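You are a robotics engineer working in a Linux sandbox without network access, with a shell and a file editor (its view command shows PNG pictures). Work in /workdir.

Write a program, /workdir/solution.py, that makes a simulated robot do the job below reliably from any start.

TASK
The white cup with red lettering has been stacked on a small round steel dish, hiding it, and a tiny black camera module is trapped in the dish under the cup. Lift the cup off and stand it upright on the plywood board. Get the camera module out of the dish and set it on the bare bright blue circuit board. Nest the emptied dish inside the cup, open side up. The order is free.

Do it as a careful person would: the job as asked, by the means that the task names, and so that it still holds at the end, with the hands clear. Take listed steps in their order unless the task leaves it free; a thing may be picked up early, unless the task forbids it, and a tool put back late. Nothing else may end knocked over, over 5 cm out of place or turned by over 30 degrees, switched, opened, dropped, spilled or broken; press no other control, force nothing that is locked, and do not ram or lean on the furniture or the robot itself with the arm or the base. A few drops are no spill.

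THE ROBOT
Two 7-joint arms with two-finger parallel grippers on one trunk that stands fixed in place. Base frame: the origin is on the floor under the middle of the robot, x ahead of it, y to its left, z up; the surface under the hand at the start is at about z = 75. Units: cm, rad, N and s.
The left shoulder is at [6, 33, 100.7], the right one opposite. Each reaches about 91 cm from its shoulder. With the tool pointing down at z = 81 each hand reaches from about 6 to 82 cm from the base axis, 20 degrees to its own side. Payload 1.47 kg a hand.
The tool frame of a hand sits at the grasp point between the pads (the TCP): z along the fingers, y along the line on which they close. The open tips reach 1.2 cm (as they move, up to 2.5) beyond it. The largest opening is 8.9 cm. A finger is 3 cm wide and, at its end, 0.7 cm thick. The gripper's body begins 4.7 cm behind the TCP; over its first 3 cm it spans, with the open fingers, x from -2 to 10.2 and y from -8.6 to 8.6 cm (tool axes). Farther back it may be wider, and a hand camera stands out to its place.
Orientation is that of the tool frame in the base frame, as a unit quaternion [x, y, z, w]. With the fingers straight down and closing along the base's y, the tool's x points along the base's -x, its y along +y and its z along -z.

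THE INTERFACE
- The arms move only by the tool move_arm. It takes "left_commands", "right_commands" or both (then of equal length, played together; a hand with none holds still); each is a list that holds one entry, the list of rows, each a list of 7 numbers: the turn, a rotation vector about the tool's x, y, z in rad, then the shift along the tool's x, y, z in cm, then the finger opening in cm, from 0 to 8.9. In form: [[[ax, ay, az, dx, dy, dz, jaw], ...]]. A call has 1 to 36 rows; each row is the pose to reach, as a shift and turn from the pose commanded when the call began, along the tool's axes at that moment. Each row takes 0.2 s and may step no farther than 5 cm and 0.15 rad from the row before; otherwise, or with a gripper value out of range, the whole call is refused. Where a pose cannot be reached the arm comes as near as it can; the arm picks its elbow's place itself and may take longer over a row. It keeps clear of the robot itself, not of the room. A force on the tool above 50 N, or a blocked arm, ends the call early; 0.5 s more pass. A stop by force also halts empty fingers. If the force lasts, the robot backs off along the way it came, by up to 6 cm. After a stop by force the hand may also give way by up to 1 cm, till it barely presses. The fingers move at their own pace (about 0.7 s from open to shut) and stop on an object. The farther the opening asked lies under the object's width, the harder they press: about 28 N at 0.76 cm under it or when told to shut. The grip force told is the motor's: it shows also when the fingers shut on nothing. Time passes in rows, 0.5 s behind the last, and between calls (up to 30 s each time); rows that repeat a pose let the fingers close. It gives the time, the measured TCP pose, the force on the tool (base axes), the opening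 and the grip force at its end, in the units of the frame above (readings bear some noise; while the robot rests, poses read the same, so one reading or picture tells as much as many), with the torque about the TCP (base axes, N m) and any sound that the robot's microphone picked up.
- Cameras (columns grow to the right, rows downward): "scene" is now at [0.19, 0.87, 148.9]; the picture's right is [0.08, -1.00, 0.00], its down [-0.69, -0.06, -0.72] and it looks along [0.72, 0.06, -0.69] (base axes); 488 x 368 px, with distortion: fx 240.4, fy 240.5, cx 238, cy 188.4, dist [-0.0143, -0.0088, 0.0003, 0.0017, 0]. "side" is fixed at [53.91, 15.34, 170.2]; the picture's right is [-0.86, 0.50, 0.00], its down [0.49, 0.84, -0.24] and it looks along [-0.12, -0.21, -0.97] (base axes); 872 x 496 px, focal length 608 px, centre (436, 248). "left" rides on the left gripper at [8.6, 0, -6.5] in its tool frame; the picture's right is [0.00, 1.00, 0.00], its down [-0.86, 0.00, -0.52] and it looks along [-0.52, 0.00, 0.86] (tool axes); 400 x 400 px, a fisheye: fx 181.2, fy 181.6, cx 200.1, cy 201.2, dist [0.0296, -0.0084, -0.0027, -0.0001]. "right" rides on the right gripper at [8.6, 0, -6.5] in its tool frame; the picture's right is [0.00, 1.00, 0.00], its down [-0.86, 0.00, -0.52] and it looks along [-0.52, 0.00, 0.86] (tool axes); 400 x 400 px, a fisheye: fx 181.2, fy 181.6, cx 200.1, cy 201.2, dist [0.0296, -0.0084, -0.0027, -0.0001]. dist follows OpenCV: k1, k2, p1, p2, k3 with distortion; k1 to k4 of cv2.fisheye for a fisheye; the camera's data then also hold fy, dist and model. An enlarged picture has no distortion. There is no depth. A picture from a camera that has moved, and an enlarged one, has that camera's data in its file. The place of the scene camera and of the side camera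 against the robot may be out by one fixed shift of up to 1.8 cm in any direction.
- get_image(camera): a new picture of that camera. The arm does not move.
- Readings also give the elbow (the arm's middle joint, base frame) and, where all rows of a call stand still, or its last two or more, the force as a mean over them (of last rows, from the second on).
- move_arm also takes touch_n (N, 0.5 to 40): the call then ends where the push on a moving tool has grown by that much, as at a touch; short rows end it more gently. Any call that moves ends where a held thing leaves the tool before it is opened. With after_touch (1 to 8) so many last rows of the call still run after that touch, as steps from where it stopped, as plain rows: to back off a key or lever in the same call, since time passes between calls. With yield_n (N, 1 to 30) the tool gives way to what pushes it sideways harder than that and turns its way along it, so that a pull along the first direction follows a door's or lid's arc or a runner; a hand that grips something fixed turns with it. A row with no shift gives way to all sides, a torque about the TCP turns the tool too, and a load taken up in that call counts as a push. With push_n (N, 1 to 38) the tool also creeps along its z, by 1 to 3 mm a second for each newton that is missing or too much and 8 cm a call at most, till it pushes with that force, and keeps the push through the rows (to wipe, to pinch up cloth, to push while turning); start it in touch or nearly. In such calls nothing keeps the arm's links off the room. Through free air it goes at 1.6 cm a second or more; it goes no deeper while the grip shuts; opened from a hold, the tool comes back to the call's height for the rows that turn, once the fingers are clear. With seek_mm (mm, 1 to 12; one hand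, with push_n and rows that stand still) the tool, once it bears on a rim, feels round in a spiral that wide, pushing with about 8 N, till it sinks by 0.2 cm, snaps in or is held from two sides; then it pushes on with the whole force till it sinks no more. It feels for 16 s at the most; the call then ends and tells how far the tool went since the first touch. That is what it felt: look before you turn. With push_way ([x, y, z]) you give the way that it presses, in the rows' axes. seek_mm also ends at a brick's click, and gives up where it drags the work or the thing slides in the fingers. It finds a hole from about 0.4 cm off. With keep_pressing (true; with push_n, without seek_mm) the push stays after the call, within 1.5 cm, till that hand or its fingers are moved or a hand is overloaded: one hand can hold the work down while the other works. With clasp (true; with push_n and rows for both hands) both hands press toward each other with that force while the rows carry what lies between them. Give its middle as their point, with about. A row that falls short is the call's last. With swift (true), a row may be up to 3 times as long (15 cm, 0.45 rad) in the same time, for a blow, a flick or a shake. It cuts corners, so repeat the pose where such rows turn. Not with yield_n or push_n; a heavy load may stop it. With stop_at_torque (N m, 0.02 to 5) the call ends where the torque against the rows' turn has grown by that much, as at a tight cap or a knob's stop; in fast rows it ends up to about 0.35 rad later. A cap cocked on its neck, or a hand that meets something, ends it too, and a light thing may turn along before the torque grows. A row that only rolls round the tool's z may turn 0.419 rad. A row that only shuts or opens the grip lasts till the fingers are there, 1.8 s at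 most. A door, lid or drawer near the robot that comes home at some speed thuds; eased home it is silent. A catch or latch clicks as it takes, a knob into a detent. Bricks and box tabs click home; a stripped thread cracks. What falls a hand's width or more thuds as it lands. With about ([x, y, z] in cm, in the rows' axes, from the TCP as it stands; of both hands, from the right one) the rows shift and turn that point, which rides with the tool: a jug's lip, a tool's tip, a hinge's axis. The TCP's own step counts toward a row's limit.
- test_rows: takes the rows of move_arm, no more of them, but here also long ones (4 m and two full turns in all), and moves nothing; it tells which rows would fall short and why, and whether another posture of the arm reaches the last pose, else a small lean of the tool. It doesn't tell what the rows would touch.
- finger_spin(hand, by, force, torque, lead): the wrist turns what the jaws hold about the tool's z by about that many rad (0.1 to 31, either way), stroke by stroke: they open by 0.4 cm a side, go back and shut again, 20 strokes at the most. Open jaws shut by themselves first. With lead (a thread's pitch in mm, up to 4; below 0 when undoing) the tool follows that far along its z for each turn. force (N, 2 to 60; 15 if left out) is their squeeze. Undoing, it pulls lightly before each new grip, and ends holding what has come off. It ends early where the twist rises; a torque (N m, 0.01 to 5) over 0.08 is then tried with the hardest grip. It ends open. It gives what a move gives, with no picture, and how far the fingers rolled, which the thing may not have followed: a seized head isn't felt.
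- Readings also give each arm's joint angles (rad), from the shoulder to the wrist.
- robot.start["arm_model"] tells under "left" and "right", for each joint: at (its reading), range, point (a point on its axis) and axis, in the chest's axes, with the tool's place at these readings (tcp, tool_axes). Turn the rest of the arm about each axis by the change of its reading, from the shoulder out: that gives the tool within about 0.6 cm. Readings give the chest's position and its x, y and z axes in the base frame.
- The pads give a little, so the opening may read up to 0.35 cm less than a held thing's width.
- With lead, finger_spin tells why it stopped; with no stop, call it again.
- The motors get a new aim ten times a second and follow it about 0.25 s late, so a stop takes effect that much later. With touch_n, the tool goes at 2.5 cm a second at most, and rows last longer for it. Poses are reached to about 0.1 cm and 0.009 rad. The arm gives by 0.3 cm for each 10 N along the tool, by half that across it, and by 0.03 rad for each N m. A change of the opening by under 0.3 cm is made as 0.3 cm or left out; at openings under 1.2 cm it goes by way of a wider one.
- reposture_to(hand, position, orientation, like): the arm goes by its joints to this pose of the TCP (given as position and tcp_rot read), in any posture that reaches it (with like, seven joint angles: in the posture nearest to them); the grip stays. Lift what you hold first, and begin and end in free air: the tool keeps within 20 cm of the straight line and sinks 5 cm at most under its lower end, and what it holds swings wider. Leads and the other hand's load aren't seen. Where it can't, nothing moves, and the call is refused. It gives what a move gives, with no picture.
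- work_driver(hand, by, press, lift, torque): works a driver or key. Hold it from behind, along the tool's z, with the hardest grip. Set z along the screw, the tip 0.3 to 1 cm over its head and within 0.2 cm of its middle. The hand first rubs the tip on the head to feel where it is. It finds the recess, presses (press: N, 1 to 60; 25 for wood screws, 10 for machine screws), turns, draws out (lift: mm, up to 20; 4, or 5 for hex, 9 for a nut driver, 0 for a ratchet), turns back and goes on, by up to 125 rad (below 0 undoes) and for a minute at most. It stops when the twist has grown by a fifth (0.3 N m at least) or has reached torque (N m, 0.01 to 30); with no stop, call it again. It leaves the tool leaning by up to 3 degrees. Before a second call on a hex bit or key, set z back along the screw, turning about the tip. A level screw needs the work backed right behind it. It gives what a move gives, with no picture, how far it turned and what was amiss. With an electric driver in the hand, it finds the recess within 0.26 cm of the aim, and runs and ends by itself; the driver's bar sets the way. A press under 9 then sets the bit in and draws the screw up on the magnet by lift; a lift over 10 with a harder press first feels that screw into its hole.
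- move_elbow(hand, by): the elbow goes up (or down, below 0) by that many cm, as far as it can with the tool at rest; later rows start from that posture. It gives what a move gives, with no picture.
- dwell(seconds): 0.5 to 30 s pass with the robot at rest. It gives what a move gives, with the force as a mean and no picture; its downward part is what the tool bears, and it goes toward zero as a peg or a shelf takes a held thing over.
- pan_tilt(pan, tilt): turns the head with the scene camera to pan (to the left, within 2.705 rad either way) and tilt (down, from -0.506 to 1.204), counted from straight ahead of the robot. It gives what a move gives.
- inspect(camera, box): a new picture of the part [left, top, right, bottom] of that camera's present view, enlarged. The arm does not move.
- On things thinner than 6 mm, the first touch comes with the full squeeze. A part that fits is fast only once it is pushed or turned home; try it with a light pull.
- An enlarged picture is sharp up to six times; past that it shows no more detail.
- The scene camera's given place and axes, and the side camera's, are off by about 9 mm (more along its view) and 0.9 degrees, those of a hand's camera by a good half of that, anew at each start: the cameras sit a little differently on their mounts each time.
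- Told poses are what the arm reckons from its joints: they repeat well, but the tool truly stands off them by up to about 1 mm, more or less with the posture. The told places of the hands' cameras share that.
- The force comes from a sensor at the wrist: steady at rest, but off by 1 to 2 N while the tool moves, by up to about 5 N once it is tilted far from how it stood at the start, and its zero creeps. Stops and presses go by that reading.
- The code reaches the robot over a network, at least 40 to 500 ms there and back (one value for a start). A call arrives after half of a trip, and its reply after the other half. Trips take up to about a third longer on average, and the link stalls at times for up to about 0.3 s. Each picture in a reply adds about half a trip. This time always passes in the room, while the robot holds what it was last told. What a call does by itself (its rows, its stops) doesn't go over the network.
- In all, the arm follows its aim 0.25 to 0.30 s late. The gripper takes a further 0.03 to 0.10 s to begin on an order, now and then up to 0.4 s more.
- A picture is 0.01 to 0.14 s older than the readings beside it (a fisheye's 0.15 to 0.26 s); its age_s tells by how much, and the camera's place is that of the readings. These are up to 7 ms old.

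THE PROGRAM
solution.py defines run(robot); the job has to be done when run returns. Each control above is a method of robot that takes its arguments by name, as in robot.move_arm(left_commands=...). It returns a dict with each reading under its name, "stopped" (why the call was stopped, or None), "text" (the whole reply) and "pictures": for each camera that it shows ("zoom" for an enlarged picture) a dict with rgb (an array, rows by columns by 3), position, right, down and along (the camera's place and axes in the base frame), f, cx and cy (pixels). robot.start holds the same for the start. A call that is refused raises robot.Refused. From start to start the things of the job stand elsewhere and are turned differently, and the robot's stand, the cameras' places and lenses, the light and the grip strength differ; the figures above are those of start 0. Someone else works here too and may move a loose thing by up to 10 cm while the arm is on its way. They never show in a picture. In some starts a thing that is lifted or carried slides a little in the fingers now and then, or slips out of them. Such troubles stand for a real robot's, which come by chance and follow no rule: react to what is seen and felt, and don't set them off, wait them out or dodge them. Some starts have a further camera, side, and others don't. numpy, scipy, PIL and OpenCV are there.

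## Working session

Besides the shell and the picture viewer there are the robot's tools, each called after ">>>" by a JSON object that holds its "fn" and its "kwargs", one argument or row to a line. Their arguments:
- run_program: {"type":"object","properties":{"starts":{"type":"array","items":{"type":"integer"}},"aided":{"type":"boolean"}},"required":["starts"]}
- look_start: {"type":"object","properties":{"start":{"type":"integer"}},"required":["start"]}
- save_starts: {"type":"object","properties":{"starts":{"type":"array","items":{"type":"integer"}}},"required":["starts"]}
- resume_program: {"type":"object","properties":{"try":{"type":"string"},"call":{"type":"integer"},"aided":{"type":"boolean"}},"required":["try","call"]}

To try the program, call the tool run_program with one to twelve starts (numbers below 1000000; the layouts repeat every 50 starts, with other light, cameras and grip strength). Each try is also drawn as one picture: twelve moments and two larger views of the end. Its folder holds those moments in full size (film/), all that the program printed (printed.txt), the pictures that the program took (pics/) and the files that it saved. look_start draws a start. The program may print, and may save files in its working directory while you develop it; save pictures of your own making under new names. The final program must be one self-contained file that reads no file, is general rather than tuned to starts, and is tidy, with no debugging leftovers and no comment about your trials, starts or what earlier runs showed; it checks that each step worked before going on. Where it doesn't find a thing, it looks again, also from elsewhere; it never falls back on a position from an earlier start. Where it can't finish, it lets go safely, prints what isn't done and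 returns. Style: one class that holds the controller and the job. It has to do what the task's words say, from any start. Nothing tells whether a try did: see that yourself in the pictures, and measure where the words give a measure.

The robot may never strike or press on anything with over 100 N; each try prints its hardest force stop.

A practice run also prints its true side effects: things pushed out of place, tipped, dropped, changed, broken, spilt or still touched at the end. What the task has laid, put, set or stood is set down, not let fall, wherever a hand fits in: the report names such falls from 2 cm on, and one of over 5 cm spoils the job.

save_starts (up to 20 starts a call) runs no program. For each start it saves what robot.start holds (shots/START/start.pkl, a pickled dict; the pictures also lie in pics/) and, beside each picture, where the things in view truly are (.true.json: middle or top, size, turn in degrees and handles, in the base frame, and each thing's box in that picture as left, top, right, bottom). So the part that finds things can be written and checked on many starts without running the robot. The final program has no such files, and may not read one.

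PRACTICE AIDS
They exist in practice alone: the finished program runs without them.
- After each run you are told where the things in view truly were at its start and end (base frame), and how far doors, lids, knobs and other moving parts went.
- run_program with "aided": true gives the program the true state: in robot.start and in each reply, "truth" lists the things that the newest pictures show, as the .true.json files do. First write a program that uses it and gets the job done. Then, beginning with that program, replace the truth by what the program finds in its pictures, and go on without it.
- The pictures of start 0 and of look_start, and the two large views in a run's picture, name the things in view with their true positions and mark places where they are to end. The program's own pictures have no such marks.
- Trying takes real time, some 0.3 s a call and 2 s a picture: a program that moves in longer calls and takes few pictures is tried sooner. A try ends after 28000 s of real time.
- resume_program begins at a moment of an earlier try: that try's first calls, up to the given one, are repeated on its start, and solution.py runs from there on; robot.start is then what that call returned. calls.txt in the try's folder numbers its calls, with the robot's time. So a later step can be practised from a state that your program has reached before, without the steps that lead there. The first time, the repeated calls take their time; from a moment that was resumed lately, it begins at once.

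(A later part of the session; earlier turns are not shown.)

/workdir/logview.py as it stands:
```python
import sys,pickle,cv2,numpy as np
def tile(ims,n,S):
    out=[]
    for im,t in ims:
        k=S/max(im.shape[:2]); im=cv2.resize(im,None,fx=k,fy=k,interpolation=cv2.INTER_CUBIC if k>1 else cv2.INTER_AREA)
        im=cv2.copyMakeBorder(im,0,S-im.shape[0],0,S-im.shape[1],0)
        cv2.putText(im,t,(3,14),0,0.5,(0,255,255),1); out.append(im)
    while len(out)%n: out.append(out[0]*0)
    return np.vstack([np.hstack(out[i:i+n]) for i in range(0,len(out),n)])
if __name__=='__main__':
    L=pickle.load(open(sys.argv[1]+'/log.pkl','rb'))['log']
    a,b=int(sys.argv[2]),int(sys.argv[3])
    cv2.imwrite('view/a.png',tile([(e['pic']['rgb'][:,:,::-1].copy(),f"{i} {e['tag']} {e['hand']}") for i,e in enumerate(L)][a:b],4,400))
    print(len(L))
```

```bash
cd /workdir; sed -n 400,760p dev/main.py
```

```text
        red, green, blue = np.moveaxis(colours, -1, 0)
        return self.ramp(green - red, 0.3, 0.6) * self.ramp(np.abs(blue - green - 0.33), 0.3, 0.15)

    def cool(self, colours):
        return self.ramp(colours[..., 0] - colours[..., 1:].min(-1), 0.2, 0.08)

    def wood(self, colours):
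        red, green, blue = np.moveaxis(colours, -1, 0)
        match = np.exp(-((red - green - 0.41) / 0.13) ** 2 - ((green - blue - 0.31) / 0.11) ** 2)
        return (2 * match - 1) * (1 - self.grey(colours))

    @staticmethod
    def paleness(colours):
        return colours.min(-1) - 1.5 * np.ptp(colours, axis=-1)

    def evidence(self, views, xy, z, measure):
        """A colour measure on a level plane, averaged over views with most weight on the steepest."""
        total, count = 0, 0.01
        for view in views:
            colours, seen = self.colours(view, xy, z)
            place = self.camera(view)[0]
            weight = seen / (1 + (self.distance(xy, place) / (place[2] - z)) ** 2) ** 3
            total, count = total + weight * measure(colours), count + weight
        return (total / count).astype(np.float32)

    def fit_rectangle(self, evidence, xy, z, size, border, known=None):
        """Score and pose of the rectangle with the most evidence inside it and the least around it.

        A known pose is kept unless another one fits clearly better.
        """
        def kernel(pose, points):
            inset = self.inset(pose, size, points)
            inner = self.ramp(inset, -cell / 2, cell / 2)
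            outer = self.ramp(inset + border, -cell / 2, cell / 2) - inner
            return np.float32(inner / inner.sum() - outer / outer.sum())

        cell = xy[1, 0, 0] - xy[0, 0, 0]
        offsets = self.grid(np.zeros(2), np.hypot(*size) / 2 + 1.5 * border, cell)
        fits = [] if known is None else [(np.sum(evidence * kernel(known, xy)) + 0.13, known)]
        for angle in np.radians(np.arange(0, 90 if size[0] == size[1] else 180, 3)):
            score = cv2.filter2D(np.float32(evidence), -1, kernel(np.r_[0, 0, 0, angle], offsets), borderType=cv2.BORDER_CONSTANT)
            best = np.unravel_index(score.argmax(), score.shape)
            fits.append((score[best], np.r_[xy[best], z, angle]))
        return max(fits, key=lambda fit: fit[0])

    def ring_votes(self, view, xy, z, radius):
        """For each middle, the share of a circle's edge that is grey inside and less pale outside."""
        def shifted(plan, offset):
            return cv2.warpAffine(np.float32(plan), np.c_[np.eye(2), offset[::-1] / cell], plan.shape[::-1],
                                  flags=cv2.INTER_LINEAR | cv2.WARP_INVERSE_MAP)

        cell = xy[1, 0, 0] - xy[0, 0, 0]
        colours, seen = self.colours(view, xy, z)
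        pale, grey, gap = self.paleness(colours), self.grey(colours), max(cell, 0.2)
        votes, count = 0, 0
        for way in self.heading(np.arange(36) * np.pi / 18):
            inside, outside = way * (radius - gap), way * (radius + gap)
            visible = shifted(seen, inside) * shifted(seen, outside)
            edge = self.ramp(shifted(pale, inside) - shifted(pale, outside), 0.1, 0.4)
            votes, count = votes + visible * edge * shifted(grey, inside), count + visible
        return votes / np.maximum(count, 24)

    def fit_circle(self, view, pose, radius):
        """Refine a pale circle seen from above: the share of its edge found, and its pose at the height its size implies."""
        def misfit(circle, points):
            return self.distance(points, circle) - circle[2]

        ways = self.heading(np.arange(90) * np.pi / 45)
        circle = np.r_[pose[:2], radius]
        for spread in (0.5, 0.25):
            radii = circle[2] + np.linspace(-spread, spread, 41)
            colours, seen = self.colours(view, circle[:2] + ways[:, None] * radii[:, None], pose[2], 0.8)
            fall = -np.gradient(self.paleness(colours), axis=1) * self.grey(np.roll(colours, round(2.5 / spread), 1))
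            fall = (fall * seen)[:, 2:-2] / (radii[1] - radii[0])
            points = circle[:2] + ways * radii[fall.argmax(1) + 2, None]
            fit = least_squares(misfit, circle, args=(points,), loss="cauchy", f_scale=0.05)
            circle = fit.x
        place, found = self.camera(view)[0], (np.abs(fit.fun) < 0.1) & (fall.max(1) > 1)
        return found.mean(), np.r_[place + (np.r_[circle[:2], pose[2]] - place) * radius / circle[2], 0]

    def spot_circle(self, views, xy, radius, heights):
        fits = []
        for z in heights:
            votes = np.sort([self.ring_votes(view, xy, z, radius) for view in views], 0)[-3:].mean(0)
            best = np.unravel_index(votes.argmax(), votes.shape)
            fits.append((votes[best], np.r_[xy[best], z, 0]))
        return max(fits, key=lambda fit: fit[0])

    def spot_board(self, views, xy, known):
        """The board is blue with grey parts; its direction points to the less blue end."""
        z, cell = TABLE + HEIGHT[BOARD], xy[1, 0, 0] - xy[0, 0, 0]
        blue = self.evidence(views, xy, z, self.blue)
        near = ndimage.distance_transform_edt(cv2.GaussianBlur(blue, (0, 0), 0.3 / cell) < 0.4) * cell < 3
        evidence = (blue + near * self.evidence(views, xy, z, self.cool)) / 2
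        score, pose = self.fit_rectangle(evidence, xy, z, SIZE[BOARD], 0.8, known)
        lengthwise = (xy - pose[:2]) @ self.heading(pose[3])
        if pose is not known and np.sum(blue * lengthwise * (self.inset(pose, SIZE[BOARD], xy) > 0)) > 0:
            pose[3] += np.pi
        return score, pose

    def board_changes(self, view, xy):
        """Where the board looks different from when it was first measured."""
        (first_view, then), now = self.bare_board, self.things[BOARD]
        turn = Rotation.from_rotvec([0, 0, now[3] - then[3]]).as_matrix()[:2, :2]
        before = self.colours(first_view, then[:2] + (xy - now[:2]) @ turn, then[2])[0]
        change = np.abs(self.colours(view, xy, now[2])[0] - before).max(-1)
        brush = self.round_brush(round(0.3 / (xy[1, 0, 0] - xy[0, 0, 0])) | 1)
        change = cv2.morphologyEx(self.ramp(change, 0.2, 0.35), cv2.MORPH_OPEN, brush)
        return cv2.morphologyEx(change, cv2.MORPH_CLOSE, brush, iterations=3)

    def new_blocks(self, views, xy, z):
        """Evidence of small blocks: black ones in the dish, elsewhere colourless ones that were not there at the start."""
        cell, from_dish = xy[1, 0, 0] - xy[0, 0, 0], self.distance(xy, self.things[DISH])
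        on_board = self.inset(self.things[BOARD], SIZE[BOARD], xy) > 0
        evidence = self.evidence(views, xy, z, self.colourless) * (from_dish > RADIUS[DISH] + 0.1)
        evidence[on_board] *= self.board_changes(views[0], xy)[on_board]
        evidence = np.where(from_dish < 2.4, self.evidence(views, xy, z, self.black), evidence)
        old = self.evidence(self.surveyed, xy, TABLE + 0.3, lambda c: self.grey(1.3 * c) * (c.max(-1) < 0.4))
        old[on_board | (from_dish < 7)] = 0
        blocks = np.zeros_like(evidence)
        for width in (0.6, 0.33):
            opened = cv2.morphologyEx(evidence, cv2.MORPH_OPEN, self.round_brush(round(width / cell) | 1))
            labels = ndimage.label(opened > 0.35)[0]
            for label, box in enumerate(ndimage.find_objects(labels), 1):
                blob = labels == label
                if max(blob[box].shape) * cell < 2.2 and np.percentile(old[blob], 80) < 0.8:
                    blocks[blob] = opened[blob]
        return blocks

    def spot_module(self, views, xy):
        """Also notes which face the module shows; when it lies on its side, its direction is that of its lens."""
        z = TABLE + FLOOR + 0.5
        evidence = self.new_blocks(views, xy, z)
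        (score, pose), (side_score, side) = (self.fit_rectangle(evidence, xy, z, size, 0.3)
                                             for size in (SIZE[MODULE], MODULE_SIDE))
        weights = evidence * (self.distance(xy, side) < 1) + 1e-9
        ahead, aside = ((xy - side[:2]) @ self.heading(side[3] + turn) for turn in (0, np.pi / 2))
        spread = np.cov([ahead.ravel(), aside.ravel(), np.abs(aside.ravel())], aweights=weights.ravel())
        square = spread[0, 0] > 0.7 * spread[1, 1]
        self.module_face = "lens" if self.lens_at(views[0], pose) else "back" if square else "side"
        side[3] += np.pi * (spread[0, 2] > 0)
        return max(score, side_score) + 0.5 * (self.module_face == "lens"), side if self.module_face == "side" else pose

    def lens_at(self, view, pose):
        """Is there a spot at a place from which every way out crosses the same light and dark rings?"""
        rays = self.heading(np.arange(24) * np.pi / 12)[:, None] * np.linspace(0.1, 0.5, 17)[:, None]
        xy = self.grid(pose, 0.24, 0.04).reshape(-1, 1, 1, 2) + rays
        light = self.colours(view, xy.reshape(-1, 17, 2), pose[2])[0].mean(-1).reshape(xy.shape[:3])
        detail = light - ndimage.gaussian_filter1d(light, 3)
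        shared = np.median(detail, 1, keepdims=True)
        shared /= np.linalg.norm(shared, axis=-1, keepdims=True) + 1e-9
        return np.percentile(np.sum(detail * shared, -1), 20, axis=1).max() > 0.14

    def spot(self, name, views, centre, half, known=None):
        """Score and pose of the best match for a thing within a square around a centre."""
        half = half + (RADIUS[name] if name in RADIUS else SIZE[name][0] / 2) + 1
        xy = self.grid(centre, half, min(0.3, np.max(half) / 120))
        if name in RADIUS:
            feet = (0, 0.7, HEIGHT[DISH]) if name == CUP else (-1.2, 0, HEIGHT[PLYWOOD])
            return self.spot_circle(views, xy, RADIUS[name], TABLE + HEIGHT[name] + np.array(feet))
        if name == PLYWOOD:
            z = TABLE + HEIGHT[PLYWOOD]
            return self.fit_rectangle(self.evidence(views, xy, z, self.wood), xy, z, SIZE[PLYWOOD], 1.5, known)
        return self.spot_board(views, xy, known) if name == BOARD else self.spot_module(views, xy)

    # Finding the things

    def survey(self):
        """Look the table over with each hand, calibrate its camera and spot the things in plain view."""
        self.surveyed = []
        self.hand = "right"
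        for hand in SIDE:
            self.take(hand)
            views = []
            for x, y, height, wrist in SURVEY:
                place = np.array([x, SIDE[hand] * y, TABLE + height])
                yaw = self.yaw_at(place, wrist)
                self.travel(place - self.orientation(yaw).apply(self.nominal[hand][0]), yaw)
                views.append(self.look())
            self.balance(views)
            self.calibrate(views)
            self.surveyed += views
        self.looks = []
        for name in (CUP, PLYWOOD, BOARD):
            self.things[name] = self.spot(name, self.surveyed, *WORK_AREA)[1]

    def sight(self, name, place):
        """Look for a thing from above a place; gives its pose or None."""
        self.hover(place)
        view, half = (self.zoom(place, 8), 5) if name == MODULE else (self.look(), 13)
        score, pose = self.spot(name, [view], place, half)
        return pose if score > 0.36 else None

    def measure(self, name, pose):
        """Confirm a sighted thing from straight above it; gives its exact pose or None."""
        if self.distance(self.camera(self.looks[-1])[0], pose) > 2.5:
            self.hover(pose)
        if name in RADIUS:
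            view = self.zoom(pose, RADIUS[name] + 1.5)
            share, exact = self.fit_circle(view, pose, RADIUS[name])
            if name == DISH:
                # Upside down, the dish shows only its narrower base.
                self.dish_upturned = exact[2] < TABLE
                if self.dish_upturned:
                    share, exact = self.fit_circle(view, np.r_[exact[:2], TABLE + HEIGHT[DISH]], DISH_BASE_RADIUS)
            return exact if share > 0.6 and -1 < exact[2] - HEIGHT[name] - TABLE < 2.5 else None
        view = self.look() if name == PLYWOOD else self.zoom(pose, SIZE[name][0] / 2 + 2)
        score, exact = self.spot(name, [view], pose, 1.5)
        if name == BOARD and score > 0.42:
            self.bare_board = self.bare_board or (view, exact)
        if name == MODULE and (score < 0.65 or self.distance(exact, pose) > 1 or self.height_at(exact[None]) > TABLE + 3):
            return None
        return exact if score > 0.42 else None

    def search(self, name):
        """Look for a thing where it was last known, else around there, else anywhere; gives its pose or None."""
        if name == MODULE and self.module_in_dish():
            self.locate(DISH)
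            self.things[MODULE][:2] = self.things[DISH][:2]
        last = self.things[name]
        around = [np.zeros(2), *(9 * self.heading(np.arange(5) * 0.4 * np.pi))]
        if name == MODULE:
            around += list(17 * self.heading(np.arange(10) * 0.2 * np.pi))
        elif not self.load:
            around += [[x, y] - last[:2] for x, ys in ((34, (-18, 5, 28)), (54, (28, 5, -18)), (74, (-18, 5))) for y in ys]
        for shift in around:
            place = last + np.r_[shift, 0, 0]
            if not np.any(shift) or np.all(np.abs(place[:2] - WORK_AREA[0]) < WORK_AREA[1] - (10, 15)):
                pose = self.sight(name, place)
                pose = None if pose is None else self.measure(name, pose)
                if pose is not None:
                    self.things[name] = pose
                    return pose
        return None

    def locate(self, name):
        if self.search(name) is None:
            raise LookupError(f"the {name} is nowhere to be seen")
        return self.things[name]

    def still_there(self, name):
        """A glance from wherever the hand is: has the thing stayed where it was measured?"""
        if name == MODULE:
            return not self.module_in_dish() or self.still_there(DISH)
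        known = self.things[name]
        score, pose = self.spot(name, [self.look()], known, 6, known)
        return score > 0.25 and abs(np.sin(pose[3] - known[3])) < 0.12 and self.distance(pose, known) < 0.8

    def approaches(self, name):
        """Yield a thing's pose for one approach after another, until it is seen not to have moved meanwhile."""
        for _ in range(ATTEMPTS):
            known = self.things[name].copy()
            yield known
            if self.still_there(name):
                return
            if self.distance(self.locate(name), known) < 0.3:
                yield self.things[name]
                return
        raise RuntimeError(f"the {name} keeps moving")

    # Keeping clear of the other things

    def map_heights(self):
        """Bound how high things stand: space is free along each sight line to a low surface that two views agree on."""
        def blur(plan):
            return cv2.GaussianBlur(plan, (0, 0), 2.2)

        xy, views = self.area, self.surveyed + self.looks
        places = [self.camera(view)[0] for view in views]
        low = [self.evidence([view], xy, TABLE + HEIGHT[PLYWOOD], self.wood) > 0.3 for view in views]
        low = [ndimage.binary_opening(plan, iterations=3) for plan in low]
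        for z in TABLE + np.array([0, 0.4, 0.8, 1.3]):
            plans = []
            for view in views:
                colours, seen = self.colours(view, xy, z, 1.0)
                detail = colours - blur(colours)
                plans.append((detail, blur(np.einsum("ijk,ijk->ij", detail, detail)), seen))
            for i, (a, power_a, seen_a) in enumerate(plans):
                for j, (b, power_b, seen_b) in enumerate(plans[:i]):
                    if 10 < self.distance(places[i], places[j]) < 45:
                        likeness = 2 * blur(np.einsum("ijk,ijk->ij", a, b)) / (power_a + power_b + 3e-4)
                        alike = cv2.morphologyEx(np.uint8(seen_a & seen_b & (likeness > 0.8)), cv2.MORPH_OPEN, np.ones((4, 4))) > 0
                        low[i] |= alike
                        low[j] |= alike
        heights = np.full(xy.shape[:2], 13, np.uint8)
        for height in range(12, 0, -1):
            for place, free in zip(places, low):
                behind = place[:2] + (xy - place[:2]) * (place[2] - TABLE - 0.5) / (place[2] - TABLE - height)
                heights[self.lookup(free, behind)] = height
        heights[(heights <= 2) | (self.distance(xy, self.things[CUP]) < 10) | (self.distance(xy, self.things[DISH]) < 5)] = 0
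        heights = cv2.morphologyEx(heights, cv2.MORPH_OPEN, self.round_brush(5))
        self.heights = TABLE + cv2.dilate(heights, self.round_brush(11))

    def lookup(self, plan, xy):
        cells = (xy[..., :2] - self.area[0, 0]) / (self.area[1, 1] - self.area[0, 0])
        return ndimage.map_coordinates(plan, np.moveaxis(cells, -1, 0), order=0)

    def height_at(self, points):
        heights = np.maximum(self.lookup(self.heights, points), TABLE)
        for name in (PLYWOOD, BOARD):
            heights[self.inset(self.things[name], SIZE[name], points) > -0.7] = self.things[name][2]
        for name, inner, outer in ((DISH, DISH_FLOOR_RADIUS, RADIUS[DISH] + 0.3), (CUP, 0, RADIUS[CUP] + 1)):
            if not self.load or self.load["name"] != name:
                distance = self.distance(points, self.things[name])
                heights[(inner <= distance) & (distance < outer)] = self.things[name][2]
        return heights

    def intrusion(self, position, yaw, lean):
        """How deep each point of the gripper would lie in what stands on the table."""
        spread = np.sign(GRIPPER[:, 1]) * max(0, self.jaw[self.hand] / 2 - 1.1) * self.ramp(GRIPPER[:, 2], -8, TIP)
        points = position + self.orientation(yaw, lean).apply(GRIPPER + np.outer(spread, [0, 1, 0]))
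        return np.maximum(self.height_at(points) - points[:, 2], 0)

    def awkwardness(self, position, yaw, lean, wrist):
        """What speaks against a pose: things in the way, want of reach, leaning, twisting and mishaps there."""
        slack = min(self.slack(position, lean), self.slack(position + [0, 0, 4], lean))
        twist = SIDE[self.hand] * (yaw - self.bearing(position))
        mishaps = sum(self.distance(position, place) < 2 and abs(yaw - angle) < 0.4 for place, angle in self.mishaps)
        return (self.intrusion(position, yaw, lean).sum() + 20 * max(0, -slack) + 5 * mishaps
                + 3 * np.linalg.norm(lean) + 0.1 * abs(twist - wrist) + 200 * max(0, abs(twist - np.pi) - 2.45))

    def easiest(self, poses, wrist=WRIST):
        return min(poses, key=lambda pose: self.awkwardness(*pose, wrist))

    def yaws_at(self, point):
        return self.yaw_at(point, np.arange(3, 22) * np.pi / 12)

    def spare_place(self, near):
        """A bare spot of the table near a point, where the hand has the room and the reach to tilt."""
        def drawback(xy):
            under, around = (self.height_at(self.grid(xy, half, half / 6)) - TABLE for half in (5, 15))
            return (30 * np.mean(under > 0) + 3 * around.mean() + max(0, 8 - self.slack(np.r_[xy, TABLE + 3]))
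                    + 0.1 * self.distance(xy, near))
        return np.r_[min(self.grid(near, 24, 3).reshape(-1, 2), key=drawback), TABLE]

    def poise(self, position, yaw, lean):
        """Go to just above a pose, or to where the gripper is still clear of everything under it."""
        self.travel(position + [0, 0, max(2.2, self.intrusion(position, yaw, lean).max() + 0.5)], yaw, lean)

    def passing_height(self, start, end):
        """The least height at which the hand and its load get over everything between two (position, yaw, lean)."""
        shape, z = np.r_[GRIPPER, self.load["underside"]], end[0][2]
        for t in np.linspace(0, 1, 4 + int(self.distance(start[0], end[0]) / 1.5 + 4 * abs(end[1] - start[1]))):
            position, yaw, lean = (a + t * (b - a) for a, b in zip(start, end))
            points = self.orientation(yaw, lean).apply(shape) + [*position[:2], 0]
            z = max(z, np.max(np.maximum(self.height_at(points) + 0.6, CARRY_Z) - points[:, 2]))
        return z

    def carry(self, position, yaw, lean=UPRIGHT):
        """Carry the load to above a position as low as can be, going round what is tall."""
        def legs(route):
            return [(self.distance(a[0], b[0]), self.passing_height(a, b), b) for a, b in zip(route, route[1:])]

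        start, goal = (self.pose()[0], *self.attitude()), (position, yaw, lean)
        corners = [position + np.r_[far * way, 0] for far in (10, 18) for way in self.heading(np.arange(12) * np.pi / 6)]
        routes = [legs([start, goal])]
        routes += [legs([start, (corner, yaw, lean), goal]) for corner in corners if self.slack(corner, lean) > 1]
        for _, z, (end, yaw, lean) in min(routes, key=lambda route: sum((way + 3) * (z - CARRY_Z) for way, z, _ in route)):
            here = self.pose()[0]
            if abs(here[2] - z) > 0.3:
                self.move(np.r_[here[:2], z], step=0.6 if z > here[2] and here[2] < TABLE + 6 else 1.5)
```

```bash
cd /workdir; sed -n 760,1100p dev/main.py
```

```text
                self.move(np.r_[here[:2], z], step=0.6 if z > here[2] and here[2] < TABLE + 6 else 1.5)
            self.move(np.r_[end[:2], z], yaw, lean, step=1.6)
        self.settle(np.r_[position[:2], min(z, position[2] + 1.5)], yaw, lean, step=1.2)

    # Handling

    def grip(self, name, widths, underside):
        """Shut the fingers on a thing, whose underside is given in the base frame, and check its width."""
        position, rotation = self.pose()
        opening = self.jaw[self.hand]
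        self.set_jaw(0)
        if not widths[0] < self.opening() < widths[1]:
            self.set_jaw(opening)
            raise RuntimeError(f"the fingers missed the {name}")
        self.load = {"name": name, "from": (position, *self.attitude()), "jaw": opening,
                     "middle": rotation.inv().apply(self.things[name][:3] - position),
                     "underside": rotation.inv().apply(underside - position)}

    def release(self, opening):
        """Open the fingers and note where the load is left."""
        position, rotation = self.pose()
        self.things[self.load["name"]][:2] = (position + rotation.apply(self.load["middle"]))[:2]
        self.load = None
        self.set_jaw(opening)

    def let_go(self):
        """Get clear after a mishap; what is still in the fingers is set back where it was taken."""
        self.mishaps.append((self.pose()[0], self.attitude()[0]))
        if self.load and self.opening() > EMPTY:
            try:
                position, yaw, lean = self.load["from"]
                self.travel(position + [0, 0, 4], yaw, lean)
                self.lower(position, 0.5, 2)
            except RuntimeError as trouble:
                print(f"While setting it back, {trouble}.")
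        if self.load:
            self.release(self.load["jaw"] if self.opening() > EMPTY else 0)
        try:
            self.rise()
        except RuntimeError:
            self.rise()

    def disc(self, middle, radius, z):
        xy = np.concatenate([middle[:2] + r * self.heading(np.arange(16) * np.pi / 8) for r in (radius / 2, radius)])
        return np.c_[xy, np.full(len(xy), z)]

    def outward(self, yaw):
        """The level direction from the pinched wall of the cup or dish to its middle."""
        return -SIDE[self.hand] * self.heading(yaw + np.pi / 2)

    def wall_grasps(self, middle, radius, z):
        return [(np.r_[middle[:2] - radius * self.outward(yaw), z], yaw, UPRIGHT) for yaw in self.yaws_at(middle)]

    # The cup

    def check_cup(self):
        if self.inset(self.things[PLYWOOD], SIZE[PLYWOOD], self.things[CUP]) < 0:
            return False
        self.take_hand_for(CUP)
        cup = self.locate(CUP)
        plywood = self.things[PLYWOOD] if self.still_there(PLYWOOD) else self.locate(PLYWOOD)
        return self.inset(plywood, SIZE[PLYWOOD], cup) > 3.5 and abs(cup[2] - HEIGHT[CUP] - plywood[2]) < 0.8

    def cup_place(self, plywood):
        """A new place on the plywood's middle line that is in reach and leaves room at the dish and the board."""
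        def merit(shift):
            place = plywood[:2] + shift * self.heading(plywood[3])
            room = min(self.distance(place, self.things[DISH]), self.distance(place, self.things[BOARD]), 16)
            change = min(self.distance(place, self.things[CUP]), 7.5)
            return room + 2 * change + 3 * min(self.slack(np.r_[place, TRAVEL_Z]), 3) - 0.12 * shift ** 2
        return plywood[:2] + max(np.linspace(-7.5, 7.5, 13), key=merit) * self.heading(plywood[3])

    def stand_cup(self):
        self.take_hand_for(CUP, PLYWOOD)
        self.jaw[self.hand] = 3.5
        self.locate(PLYWOOD)
        self.locate(CUP)
        for cup in self.approaches(CUP):
            on_dish = cup[2] > TABLE + HEIGHT[CUP] + 0.7 and self.inset(self.things[PLYWOOD], SIZE[PLYWOOD], cup) < 0
            if DISH not in self.things or on_dish and self.distance(cup, self.things[DISH]) < 11:
                self.things[DISH] = np.r_[cup[:2], TABLE + HEIGHT[DISH], 0]
                self.things[MODULE] = self.things[DISH].copy()
            self.map_heights()
            yaw = self.yaw_at(cup, WRIST if self.slack(cup[:3] - np.r_[4.5 * self.outward(self.yaw_at(cup)), 0]) > 0 else np.pi)
            grasp = np.r_[cup[:2] - 4.5 * self.outward(yaw), cup[2] - 0.8]
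            self.travel(grasp + [0, 0, 4.8], yaw)
        if (self.lower(grasp, 0, 3, step=0.4) or 0) > 0.5:
            raise RuntimeError("a finger met the cup's rim")
        self.grip(CUP, (0.35, 1.0), self.disc(cup, 4.5, cup[2] - HEIGHT[CUP] - 0.7))
        self.rise(grasp[2] + 1.4)
        for plywood in self.approaches(PLYWOOD):
            z = grasp[2] + plywood[2] + HEIGHT[CUP] - cup[2]
            position, yaw, _ = self.easiest(self.wall_grasps(self.cup_place(plywood), 4.25, z))
            self.carry(position, yaw)
        if self.lower(position, 0.8, 2.5, step=0.2) is None:
            raise RuntimeError("the cup met no support")
        self.release(2.5)
        self.rise()

    # The camera module

    def module_in_dish(self):
        return self.distance(self.things[MODULE], self.things[DISH]) < RADIUS[DISH]

    def rolls(self):
        """The ways in which the module is still to be rolled onto its base."""
        return ROLLS[self.module_face] if self.rolls_left and not self.module_in_dish() else []

    def lane(self, board):
        """The clear lane between the parts near the board's middle."""
        return np.r_[board[:2] + 0.45 * self.heading(board[3]), board[2:]]

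    def check_module(self):
        if MODULE not in self.things or self.inset(self.things[BOARD], SIZE[BOARD], self.things[MODULE]) < -1:
            return False
        self.take_hand_for(BOARD)
        board = self.locate(BOARD)
        lane = self.lane(board)
        bare = self.evidence([self.zoom(lane, 4)], self.grid(lane, 0.9, 0.05), lane[2] + 0.6, self.blue)
        if ndimage.uniform_filter(bare, 15)[7:-7, 7:-7].min() < 0.15:
            self.things[MODULE] = lane
            return self.measure(MODULE, lane) is None or not self.rolls()
        return self.inset(board, SIZE[BOARD], self.locate(MODULE)) > 0.7 and not self.rolls()

    def fingertip_pose(self, point, support, yaw, tilt, held):
        """The tool, tilted to its camera's side, with its tips on a support and a held point over a place."""
        lean = -tilt * self.heading(yaw)
        xy = point[:2] - self.orientation(yaw, lean).apply(held)[:2]
        return np.r_[xy, support + TIP * np.cos(tilt) + PAD * abs(np.sin(tilt))], yaw, lean

    @staticmethod
    def pad_point(tilt, shift=0.0):
        """Where the pads take the module; a tilted tool takes it near their lower corner."""
        return np.array([np.clip(shift - 3.2 * tilt, -1.1, 0.9), 0, TIP - 0.4])

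    def module_settings(self, place, tilt, held):
        return [self.fingertip_pose(place, place[2], yaw, tilt, held) for yaw in self.yaws_at(place)]

    def module_grasp(self, module, place, rolls):
        """A grasp square to the module's sides: its pose, the point held and the tilt at which to set it down.

        A module that has tumbled is rolled a quarter turn by taking it at one tilt and setting it down at another.
        """
        def setting(tilt):
            poses = self.module_settings(place, tilt, self.pad_point(tilt))
            return min(self.awkwardness(*pose, np.pi) for pose in poses)

        in_dish = self.module_in_dish()
        inward = in_dish * (self.things[DISH][:2] - module[:2])
        support = TABLE + FLOOR if in_dish else min(self.height_at(module[None])[0], TABLE + 1)
        tilts = np.arange(0, 0.66, 0.05)
        settings = {tilt: setting(tilt) for tilt in (*tilts, *(roll[2] for roll in rolls))}
        if in_dish:
            tilts = [min(tilts, key=settings.get)]
        options = []
        for quarters, first, last in [(k, tilt, tilt) for k in range(4) for tilt in tilts] + rolls:
            middle = self.yaw_at(module, np.pi)
            yaw = middle + (module[3] + quarters * np.pi / 2 - middle + np.pi) % (2 * np.pi) - np.pi
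            held = self.pad_point(max(first, last), inward @ self.heading(yaw))
            pose = self.fingertip_pose(module, support, yaw, first, held)
            options.append((self.awkwardness(*pose, np.pi) + settings[last] - 15 * (last != first), pose, held, last))
        return min(options, key=lambda option: option[0])[1:]

    def set_module(self):
        """Set the module on the board or, if it has tumbled, roll it over at a spare place first."""
        if MODULE not in self.things or self.distance(self.things[CUP], self.things[MODULE]) < RADIUS[CUP]:
            raise LookupError("the cup still covers the camera module")
        self.take_hand_for(MODULE, BOARD)
        self.jaw[self.hand] = 2.2
        self.locate(BOARD)
        self.locate(MODULE)
        self.map_heights()
        rolls = self.rolls()
        self.rolls_left -= bool(rolls)
        goal = self.spare_place(self.things[MODULE]) if rolls else self.lane(self.things[BOARD])
        for module in self.approaches(MODULE):
            (grasp, yaw, lean), held, tilt = self.module_grasp(module, goal, rolls)
            self.poise(grasp, yaw, lean)
        if (self.lower(grasp, 0.6, 2) or 0) > (0.55 if self.module_in_dish() else 1.1):
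            raise RuntimeError("the fingers did not get down beside the camera module")
        self.move(self.pose()[0] + [0, 0, 0.1])
        self.grip(MODULE, (0.55, 1.8), self.disc(module, 0.9, module[2] - 0.9))
        self.rise(self.pose()[0][2] + 1.8)
        for place in [goal] if rolls else map(self.lane, self.approaches(BOARD)):
            position, yaw, lean = self.easiest(self.module_settings(place, tilt, held), np.pi)
            self.carry(position + [0, 0, 2], yaw, lean)
        if self.lower(position, 0.7, 2) is None:
            raise RuntimeError("the camera module met no support")
        self.release(2.2)
        self.move(self.pose()[0] + [0, 0, 2.5], step=0.8)
        self.rise()

    # The dish

    def check_dish(self):
        """Seen from above, the floor of the nested dish is a bright disc just over the cup's floor."""
        near = DISH in self.things and self.distance(self.things[DISH], self.things[CUP]) < RADIUS[CUP] + 2
        if not near and not self.dish_nested:
            return False
        self.take_hand_for(CUP)
        cup = self.locate(CUP)
        view, z = self.zoom(cup, 3.5), cup[2] - HEIGHT[CUP] + 2 * FLOOR
        score, pose = self.spot_circle([view], self.grid(cup, 4.2, 0.07), DISH_FLOOR_RADIUS, [z])
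        share, pose = self.fit_circle(view, pose, DISH_FLOOR_RADIUS)
        self.dish_nested = score > 0.5 and share > 0.7 and abs(pose[2] - z) < 1
        return self.dish_nested

    def turn_dish_over(self):
        """Take the dish across its rim, stand it on its edge a little past upright and let it tip onto its base."""
        def pose_at(place, yaw, tilt, height):
            lean = -tilt * self.heading(yaw)
            return place + [0, 0, height] - self.orientation(yaw, lean).apply([0.2 - PAD, 0, WIDE_TIP]), yaw, lean

        def turning(yaw):
            return [pose_at(spare, yaw, tilt, height) for tilt, height in ((1.05, 2.5), (0.5, 4), (0, 4.5), (-0.55, 4.5))]

        dish = self.things[DISH]
        base, spare = dish[:3] - [0, 0, HEIGHT[DISH]], self.spare_place(dish)
        self.jaw[self.hand] = 7.6
        grasp, first, lean = self.easiest([pose_at(base, yaw, 1.05, 0.2) for yaw in self.yaws_at(dish)], np.pi)
        yaw = min(self.yaws_at(spare),
                  key=lambda yaw: sum(self.awkwardness(*pose, np.pi) for pose in turning(yaw)) + abs(yaw - first))
        self.poise(grasp, first, lean)
        self.lower(grasp, 0.8, 2)
        self.grip(DISH, (5.4, 7), self.disc(dish, RADIUS[DISH], base[2]))
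        self.carry(*turning(yaw)[0])
        for pose in turning(yaw)[1:]:
            self.move(*pose, step=0.8)
        self.lower(pose_at(spare, yaw, -0.55, RADIUS[DISH])[0], 1, 2)
        self.release(8)
        self.move(self.pose()[0] + [0, 0, 6], step=1)
        self.move(spare + [0, 0, 12], yaw, UPRIGHT)
        self.rise()

    def nest_dish(self):
        if DISH not in self.things or self.module_in_dish():
            raise LookupError("the dish is not empty")
        self.take_hand_for(DISH, CUP)
        self.jaw[self.hand] = 2.2
        self.locate(CUP)
        dish = self.search(DISH)
        apart = 0 if dish is None else self.distance(dish, self.things[CUP])
        if apart < 2 * RADIUS[CUP] and not self.cup_shifted:
            # A dish that leans on the cup, unrecognised, falls flat when the cup is stood elsewhere.
            self.cup_shifted = True
            return self.stand_cup()
        if apart < RADIUS[CUP]:
            raise LookupError("the dish is nowhere within the fingers' reach")
        self.map_heights()
        if self.dish_upturned:
            return self.turn_dish_over()
        for dish in self.approaches(DISH):
            grasp, yaw, lean = self.easiest(self.wall_grasps(dish, 2.7, dish[2] - HEIGHT[DISH] + FLOOR + TIP))
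            self.poise(grasp, yaw, lean)
        self.lower(grasp, 0.8, 2)
        self.move(self.pose()[0] + [0, 0, 0.05])
        self.grip(DISH, (0.4, 1.4), self.disc(dish, RADIUS[DISH], dish[2] - 3.4))
        cup = self.things[CUP]
        way = self.distance(grasp, cup)
        if way > 20:
            beside = cup[:2] + (grasp[:2] - cup[:2]) * 15 / way
            self.carry(np.r_[beside, grasp[2] + 3], self.yaw_at(cup))
        else:
            self.move(grasp + [0, 0, 3], step=0.6)
        for cup in self.approaches(CUP):
            # The pinched dish hangs aslant; this pose lets it deepest into the cup with the fingers free to open.
            position, yaw, _ = min(self.wall_grasps(cup, 1.3, cup[2] - 3.3), key=lambda pose: abs(pose[1] - self.yaw_at(cup)))
            outward = self.outward(yaw)
            self.rise(cup[2] + 6)
            self.settle(np.r_[position[:2], cup[2] + 6], yaw, -0.09 * outward, step=2)
        height = self.lower(position + [0, 0, 0.2], 1.0, 1.2, step=0.1)
        if height is None or height > 2.5:
            raise RuntimeError("the dish did not go into the cup")
        inside = self.pose()[0]
        self.move(inside + np.r_[0.1 * outward, 0.2])
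        self.release(1.4)
        if self.opening() < 1.2:
            self.move(inside + np.r_[0.4 * outward, 0.8], step=0.2)
            self.set_jaw(1.4)
        self.move(inside + np.r_[0.4 * outward, 2.5], step=0.5)
        self.rise()

    # The job

    def attempt(self, action, check):
        """Repeat an action until its check holds; tells whether it does."""
        for left in range(ATTEMPTS, -1, -1):
            try:
                if check():
                    return True
                if left:
                    action()
            except (RuntimeError, LookupError, self.robot.Refused) as trouble:
                print(f"Trouble: {trouble}.")
                self.let_go()
                if isinstance(trouble, LookupError):
                    break
        return False

    def run(self):
        steps = {"the cup standing on the plywood": (self.stand_cup, self.check_cup),
                 "the camera module on the blue board": (self.set_module, self.check_module),
                 "the dish nested in the cup": (self.nest_dish, self.check_dish)}
        undone = list(steps)
        try:
            if self.attempt(self.survey, lambda: bool(self.things)):
                # The second round confirms that everything still holds, and mends what does not.
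                for _ in range(2):
                    undone = [goal for goal, step in steps.items() if not self.attempt(*step)]
            self.park()
        except (RuntimeError, self.robot.Refused) as trouble:
            print(f"Stopped: {trouble}.")
        print("Not done: " + "; ".join(undone) + "." if undone else "Done.")


def run(robot):
    Job(robot).run()
```

```bash
cd /workdir; sed -n 150,420p runs/028_start1212/log.txt | cut -c1-170 | grep -v "^[0-9]* t=" | head -120; cat t22.py; cat dev/off2.py; cat dev/dbg.py
```

```text
   SPOT job/nest_dish/locate/sight cup 1.00 [38.04  5.72 86.2   0.  ] #57
   CIRCLE job/nest_dish/locate/measure 1.00 [38.07  5.77 86.37  0.  ] #58
   SPOT job/nest_dish/sight dish 0.99 [ 46.75 -11.99  76.4    0.  ] #59
   CIRCLE job/nest_dish/measure 1.00 [ 46.75 -12.02  76.35   0.  ] #60
   MAP 1.5 s
   SPOT job/nest_dish/approaches/still_there dish 0.92 [ 46.84 -11.68  76.4    0.  ] #61
   SPOT job/nest_dish/approaches/still_there cup 0.65 [38.07  5.97 86.2   0.  ] #62
   SPOT job/check_dish/locate/sight cup 1.00 [38.07  5.77 86.2   0.  ] #63
   CIRCLE job/check_dish/locate/measure 1.00 [38.13  5.71 86.4   0.  ] #64
   CIRCLE job/check_dish 1.00 [37.6   5.56 76.61  0.  ] #65
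   SPOT job/check_cup/locate/sight cup 1.00 [38.13  5.71 86.2   0.  ] #66
   CIRCLE job/check_cup/locate/measure 1.00 [38.14  5.69 86.4   0.  ] #67
   SPOT job/check_cup/still_there plywood 0.54 [34.78  7.61 75.9   2.09] #68
   SPOT job/check_cup/locate/sight plywood 0.57 [28.59 10.59 75.9   1.36] #69
   SPOT job/check_cup/locate/measure plywood 0.61 [28.33 10.72 75.9   1.26] #70
   SPOT job/stand_cup/locate/sight plywood 0.62 [28.33 10.72 75.9   1.26] #71
   SPOT job/stand_cup/locate/measure plywood 0.63 [28.33 10.85 75.9   1.26] #72
   SPOT job/stand_cup/locate/sight cup 1.00 [38.14  5.84 86.2   0.  ] #73
   CIRCLE job/stand_cup/locate/measure 1.00 [38.13  5.8  86.43  0.  ] #74
   MAP 1.5 s
   SPOT job/stand_cup/approaches/still_there cup 0.69 [38.23  5.8  86.2   0.  ] #75
   SPOT job/stand_cup/approaches/still_there plywood 0.45 [28.33 10.85 75.9   1.26] #76
   SPOT job/check_cup/locate/sight cup 1.00 [28.67 11.94 86.2   0.  ] #77
   CIRCLE job/check_cup/locate/measure 1.00 [28.85 11.91 86.35  0.  ] #78
   SPOT job/check_cup/still_there plywood 0.64 [35.77  8.65 75.9   2.25] #79
   SPOT job/check_cup/locate/sight plywood 0.63 [35.83  8.57 75.9   2.25] #80
   SPOT job/check_cup/locate/measure plywood 0.67 [35.83  8.57 75.9   2.25] #81
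   SPOT job/stand_cup/locate/sight plywood 0.71 [35.83  8.57 75.9   2.25] #82
   SPOT job/stand_cup/locate/measure plywood 0.68 [35.83  8.57 75.9   2.25] #83
   SPOT job/stand_cup/locate/sight cup 1.00 [28.7  11.91 86.2   0.  ] #84
   CIRCLE job/stand_cup/locate/measure 1.00 [28.78 11.95 86.38  0.  ] #85
   MAP 1.4 s
   SPOT job/stand_cup/approaches/still_there cup 0.68 [28.98 12.05 86.2   0.  ] #86
   SPOT job/stand_cup/approaches/still_there plywood 0.52 [30.93 11.28 75.9   1.73] #87
   SPOT job/stand_cup/approaches/locate/sight plywood 0.78 [34.7   9.94 75.9   2.25] #88
   SPOT job/stand_cup/approaches/locate/measure plywood 0.80 [34.7   9.94 75.9   2.25] #89
   SPOT job/stand_cup/approaches/still_there plywood 0.52 [30.64 11.46 75.9   1.78] #90
   SPOT job/stand_cup/approaches/locate/sight plywood 0.72 [33.79 11.08 75.9   2.25] #91
   SPOT job/stand_cup/approaches/locate/measure plywood 0.77 [33.79 11.08 75.9   2.25] #92
   SPOT job/stand_cup/approaches/still_there plywood 0.53 [33.79 11.08 75.9   2.25] #93
   SPOT job/check_cup/locate/sight cup 1.00 [35.33  9.09 86.2   0.  ] #94
   CIRCLE job/check_cup/locate/measure 1.00 [35.4   9.08 86.35  0.  ] #95
   SPOT job/check_cup/still_there plywood 0.59 [35.82  8.71 75.9   2.25] #96
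   SPOT job/check_cup/locate/sight plywood 0.57 [34.47  7.89 75.9   2.09] #97
   SPOT job/check_cup/locate/measure plywood 0.59 [35.79  8.68 75.9   2.25] #98
Trouble: the cup still covers the camera module.
   SPOT job/check_dish/locate/sight cup 1.00 [35.4   9.08 86.2   0.  ] #99
   CIRCLE job/check_dish/locate/measure 1.00 [35.4   9.06 86.49  0.  ] #100
   CIRCLE job/check_dish 1.00 [34.97  8.99 76.67  0.  ] #101
Not done: the camera module on the blue board.
import sys; sys.path.insert(0,'dev')
from off2 import *
ims=[]
for a in sys.argv[1:]:
    r,ii=a.split(':'); s,V=load('*'+r.replace('_','_start'))
    for i in ii.split(','): ims.append((V[int(i)]['rgb'],f"{r} {i}"))
n=4 if len(ims)>9 else 3
raw(ims,n,1260//n)
import sys,pickle,glob,numpy as np,cv2,os,importlib
sys.path.insert(0,'/workdir'); sys.path.insert(0,'/workdir/dev')
from scipy.spatial.transform import Rotation
from logview import tile
import main
from main import *
np.set_printoptions(precision=2, suppress=True, linewidth=200)
def load(run,cls=None):
    cls=cls or main.Job
    if not run.startswith('/'): run=sorted(glob.glob('/workdir/runs/'+run))[-1]
    d=pickle.load(open(run+'/log.pkl','rb')); s=cls.__new__(cls)
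    s.nominal,s.mount,s.white=d['nominal'],d['mount'],d['white']
    s.state={}; s.load=None; s.looks=[]; s.area=s.grid(*WORK_AREA,0.3); s.things={}; s.mishaps=[]; s.heights=d['maps'][-1].astype(float) if d.get('maps') else None
    V=[]
    for e in d['log']:
        s.hand=h=e['hand']; s.state={h+'_position':e['pose'][0],h+'_tcp_rot':e['pose'][1],h+'_opening':e['opening']}
        v=s.view(e['pic']); v.update(tag=e['tag'],things=e['things'],truth=e['truth'],n=e['n']); V.append(v)
    s.surveyed=[v for v in V if 'survey' in v['tag']][-8:]
    return s,V
def u8(a): return np.clip(a,0,255).astype(np.uint8)
def bgr(a):
    a=u8(a); a=np.dstack([a]*3) if a.ndim==2 else a[:,:,::-1]
    return np.ascontiguousarray(a[::-1,::-1])
def show(ims,n,S,name='a'): cv2.imwrite(f'/workdir/view/{name}.png',tile([(bgr(a),t) for a,t in ims],n,S))
def raw(ims,n,S,name='a'): cv2.imwrite(f'/workdir/view/{name}.png',tile([(u8(a)[:,:,::-1].copy(),t) for a,t in ims],n,S))
def samples(pattern='019_*',tags='SM',cls=None):
    for r in sorted(glob.glob('/workdir/runs/'+pattern)):
        s,V=load(r,cls); L=pickle.load(open(r+'/log.pkl','rb'))['log']; seen=[]
        for v,e in zip(V,L):
            if v['tag'] in tuple(tags):
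                t=v['truth']['camera module']; c=np.array(t['centre'])
                n=sum(1 for x,g in seen if s.distance(x,c)<0.4 and g==v['tag'])
                if n<(4 if v['tag']=='S' else 1):
                    seen.append((c,v['tag'])); s.things=v['things']; yield r[-3:],s,v,e['place'],t


import pickle, time, traceback, sys
np.set_printoptions(precision=2, suppress=True, linewidth=200)
import builtins
LOG = open('log.txt', 'w')
def print(*a):
    builtins.print(*a, file=LOG, flush=True)
    if str(a[0])[:4] in ('Done', 'Not ', 'Trou', 'Stop', 'Trac', 'Whil', 'NOTE'): builtins.print(*a)
class Dev(Job):
    drops = ()
    def send(s, rows, **o):
        if s.load:
            s.load['calls'] = s.load.get('calls', 0) + 1
            if s.drops and s.drops[0] == (s.load['name'], s.load['calls']):
                s.drops = s.drops[1:]; k = max(1, len(rows) // 2); wide = s.opening() + 1.0
                rr = [[float(v) for v in r] + [0 if i < k else wide] for i, r in enumerate(rows[:k + 3])]
                print('NOTE drop', s.load['name'], s.where())
                s.call('move_arm', **{s.hand + '_commands': [rr]})
                s.call('move_arm', **{s.hand + '_commands': [[[0, 0, 0, 0, 0, -2.5, wide]] * 2]})
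                rows, o = [np.zeros(6)] * 2, {}
        return super().send(rows, **o)
    def __init__(s, robot):
        s.truth = {}; s.log = []; s.n = 0
        super().__init__(robot); s.note(robot.start)
    def note(s, r):
        for x in r.get('truth') or []:
            o = s.truth.get(x['name'])
            if o and np.linalg.norm(np.subtract(o['centre'], x['centre'])) > 0.6: print('      truth', x['name'], o['centre'], '->', x['centre'], x.get('tilt'), x.get('yaw'))
            s.truth[x['name']] = x
    def where(s):
        return '/'.join(f.name for f in traceback.extract_stack()[:-2] if f.filename.endswith('solution.py') and f.name not in ('run', 'attempt', 'send', 'call', 'where', 'search', 'travel'))
    def call(s, control, **a):
        r = super().call(control, **a); s.note(r); s.n += 1; h = s.hand
        if control in ('move_arm', 'reposture_to'):
            q = r[h + '_joint angles']; st = r['stopped'] or ''
            print(f"{s.n} t={r['time_s']} {s.where()} {h[0]} {r[h+'_position']} q={q[0]:.1f},{q[2]:.1f},{q[6]:.1f} e={r[h+'_elbow'][1]:.0f} F={r[h+'_ft_force']} op={r[h+'_opening']} {'TOUCH' if 'as much as was asked' in st else st[:90]}")
        return r
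    def view(s, picture):
        v = super().view(picture)
        if picture is not s.robot.start['pictures'].get(s.hand):
            s.log.append(dict(tag=s.where(), n=s.n, hand=s.hand, pic=picture, pose=(s.state[s.hand + '_position'], s.state[s.hand + '_tcp_rot']), opening=s.opening(), truth=dict(s.truth), things={k: x.copy() for k, x in s.things.items()}))
        return v
    def spot(s, name, *a):
        r = super().spot(name, *a); print(f'   SPOT {s.where()} {name} {r[0]:.2f} {r[1]} #{len(s.log)-1}'); return r
    def fit_circle(s, *a):
        r = super().fit_circle(*a); print(f'   CIRCLE {s.where()} {r[0]:.2f} {r[1]} #{len(s.log)-1}'); return r
    def calibrate(s, views):
        super().calibrate(views); print('   MOUNT', s.mount[s.hand])
    def map_heights(s):
        t = time.process_time(); super().map_heights(); s.maps = getattr(s, 'maps', []) + [np.uint8(s.heights)]; print('   MAP %.1f s' % (time.process_time() - t))
def make(robot): return Dev(robot)
def job(s): s.run()
def run(robot):
    s = make(robot)
    try: job(s)
    except Exception: print(traceback.format_exc())
    pickle.dump(dict(nominal=s.nominal, mount=s.mount, white=s.white, log=s.log, maps=getattr(s, 'maps', [])), open('log.pkl', 'wb'))
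```

```bash
cd /workdir; python t22.py 028_1212:9,13,14,16,20,25,27,43,44
```

```text
(no output)
```

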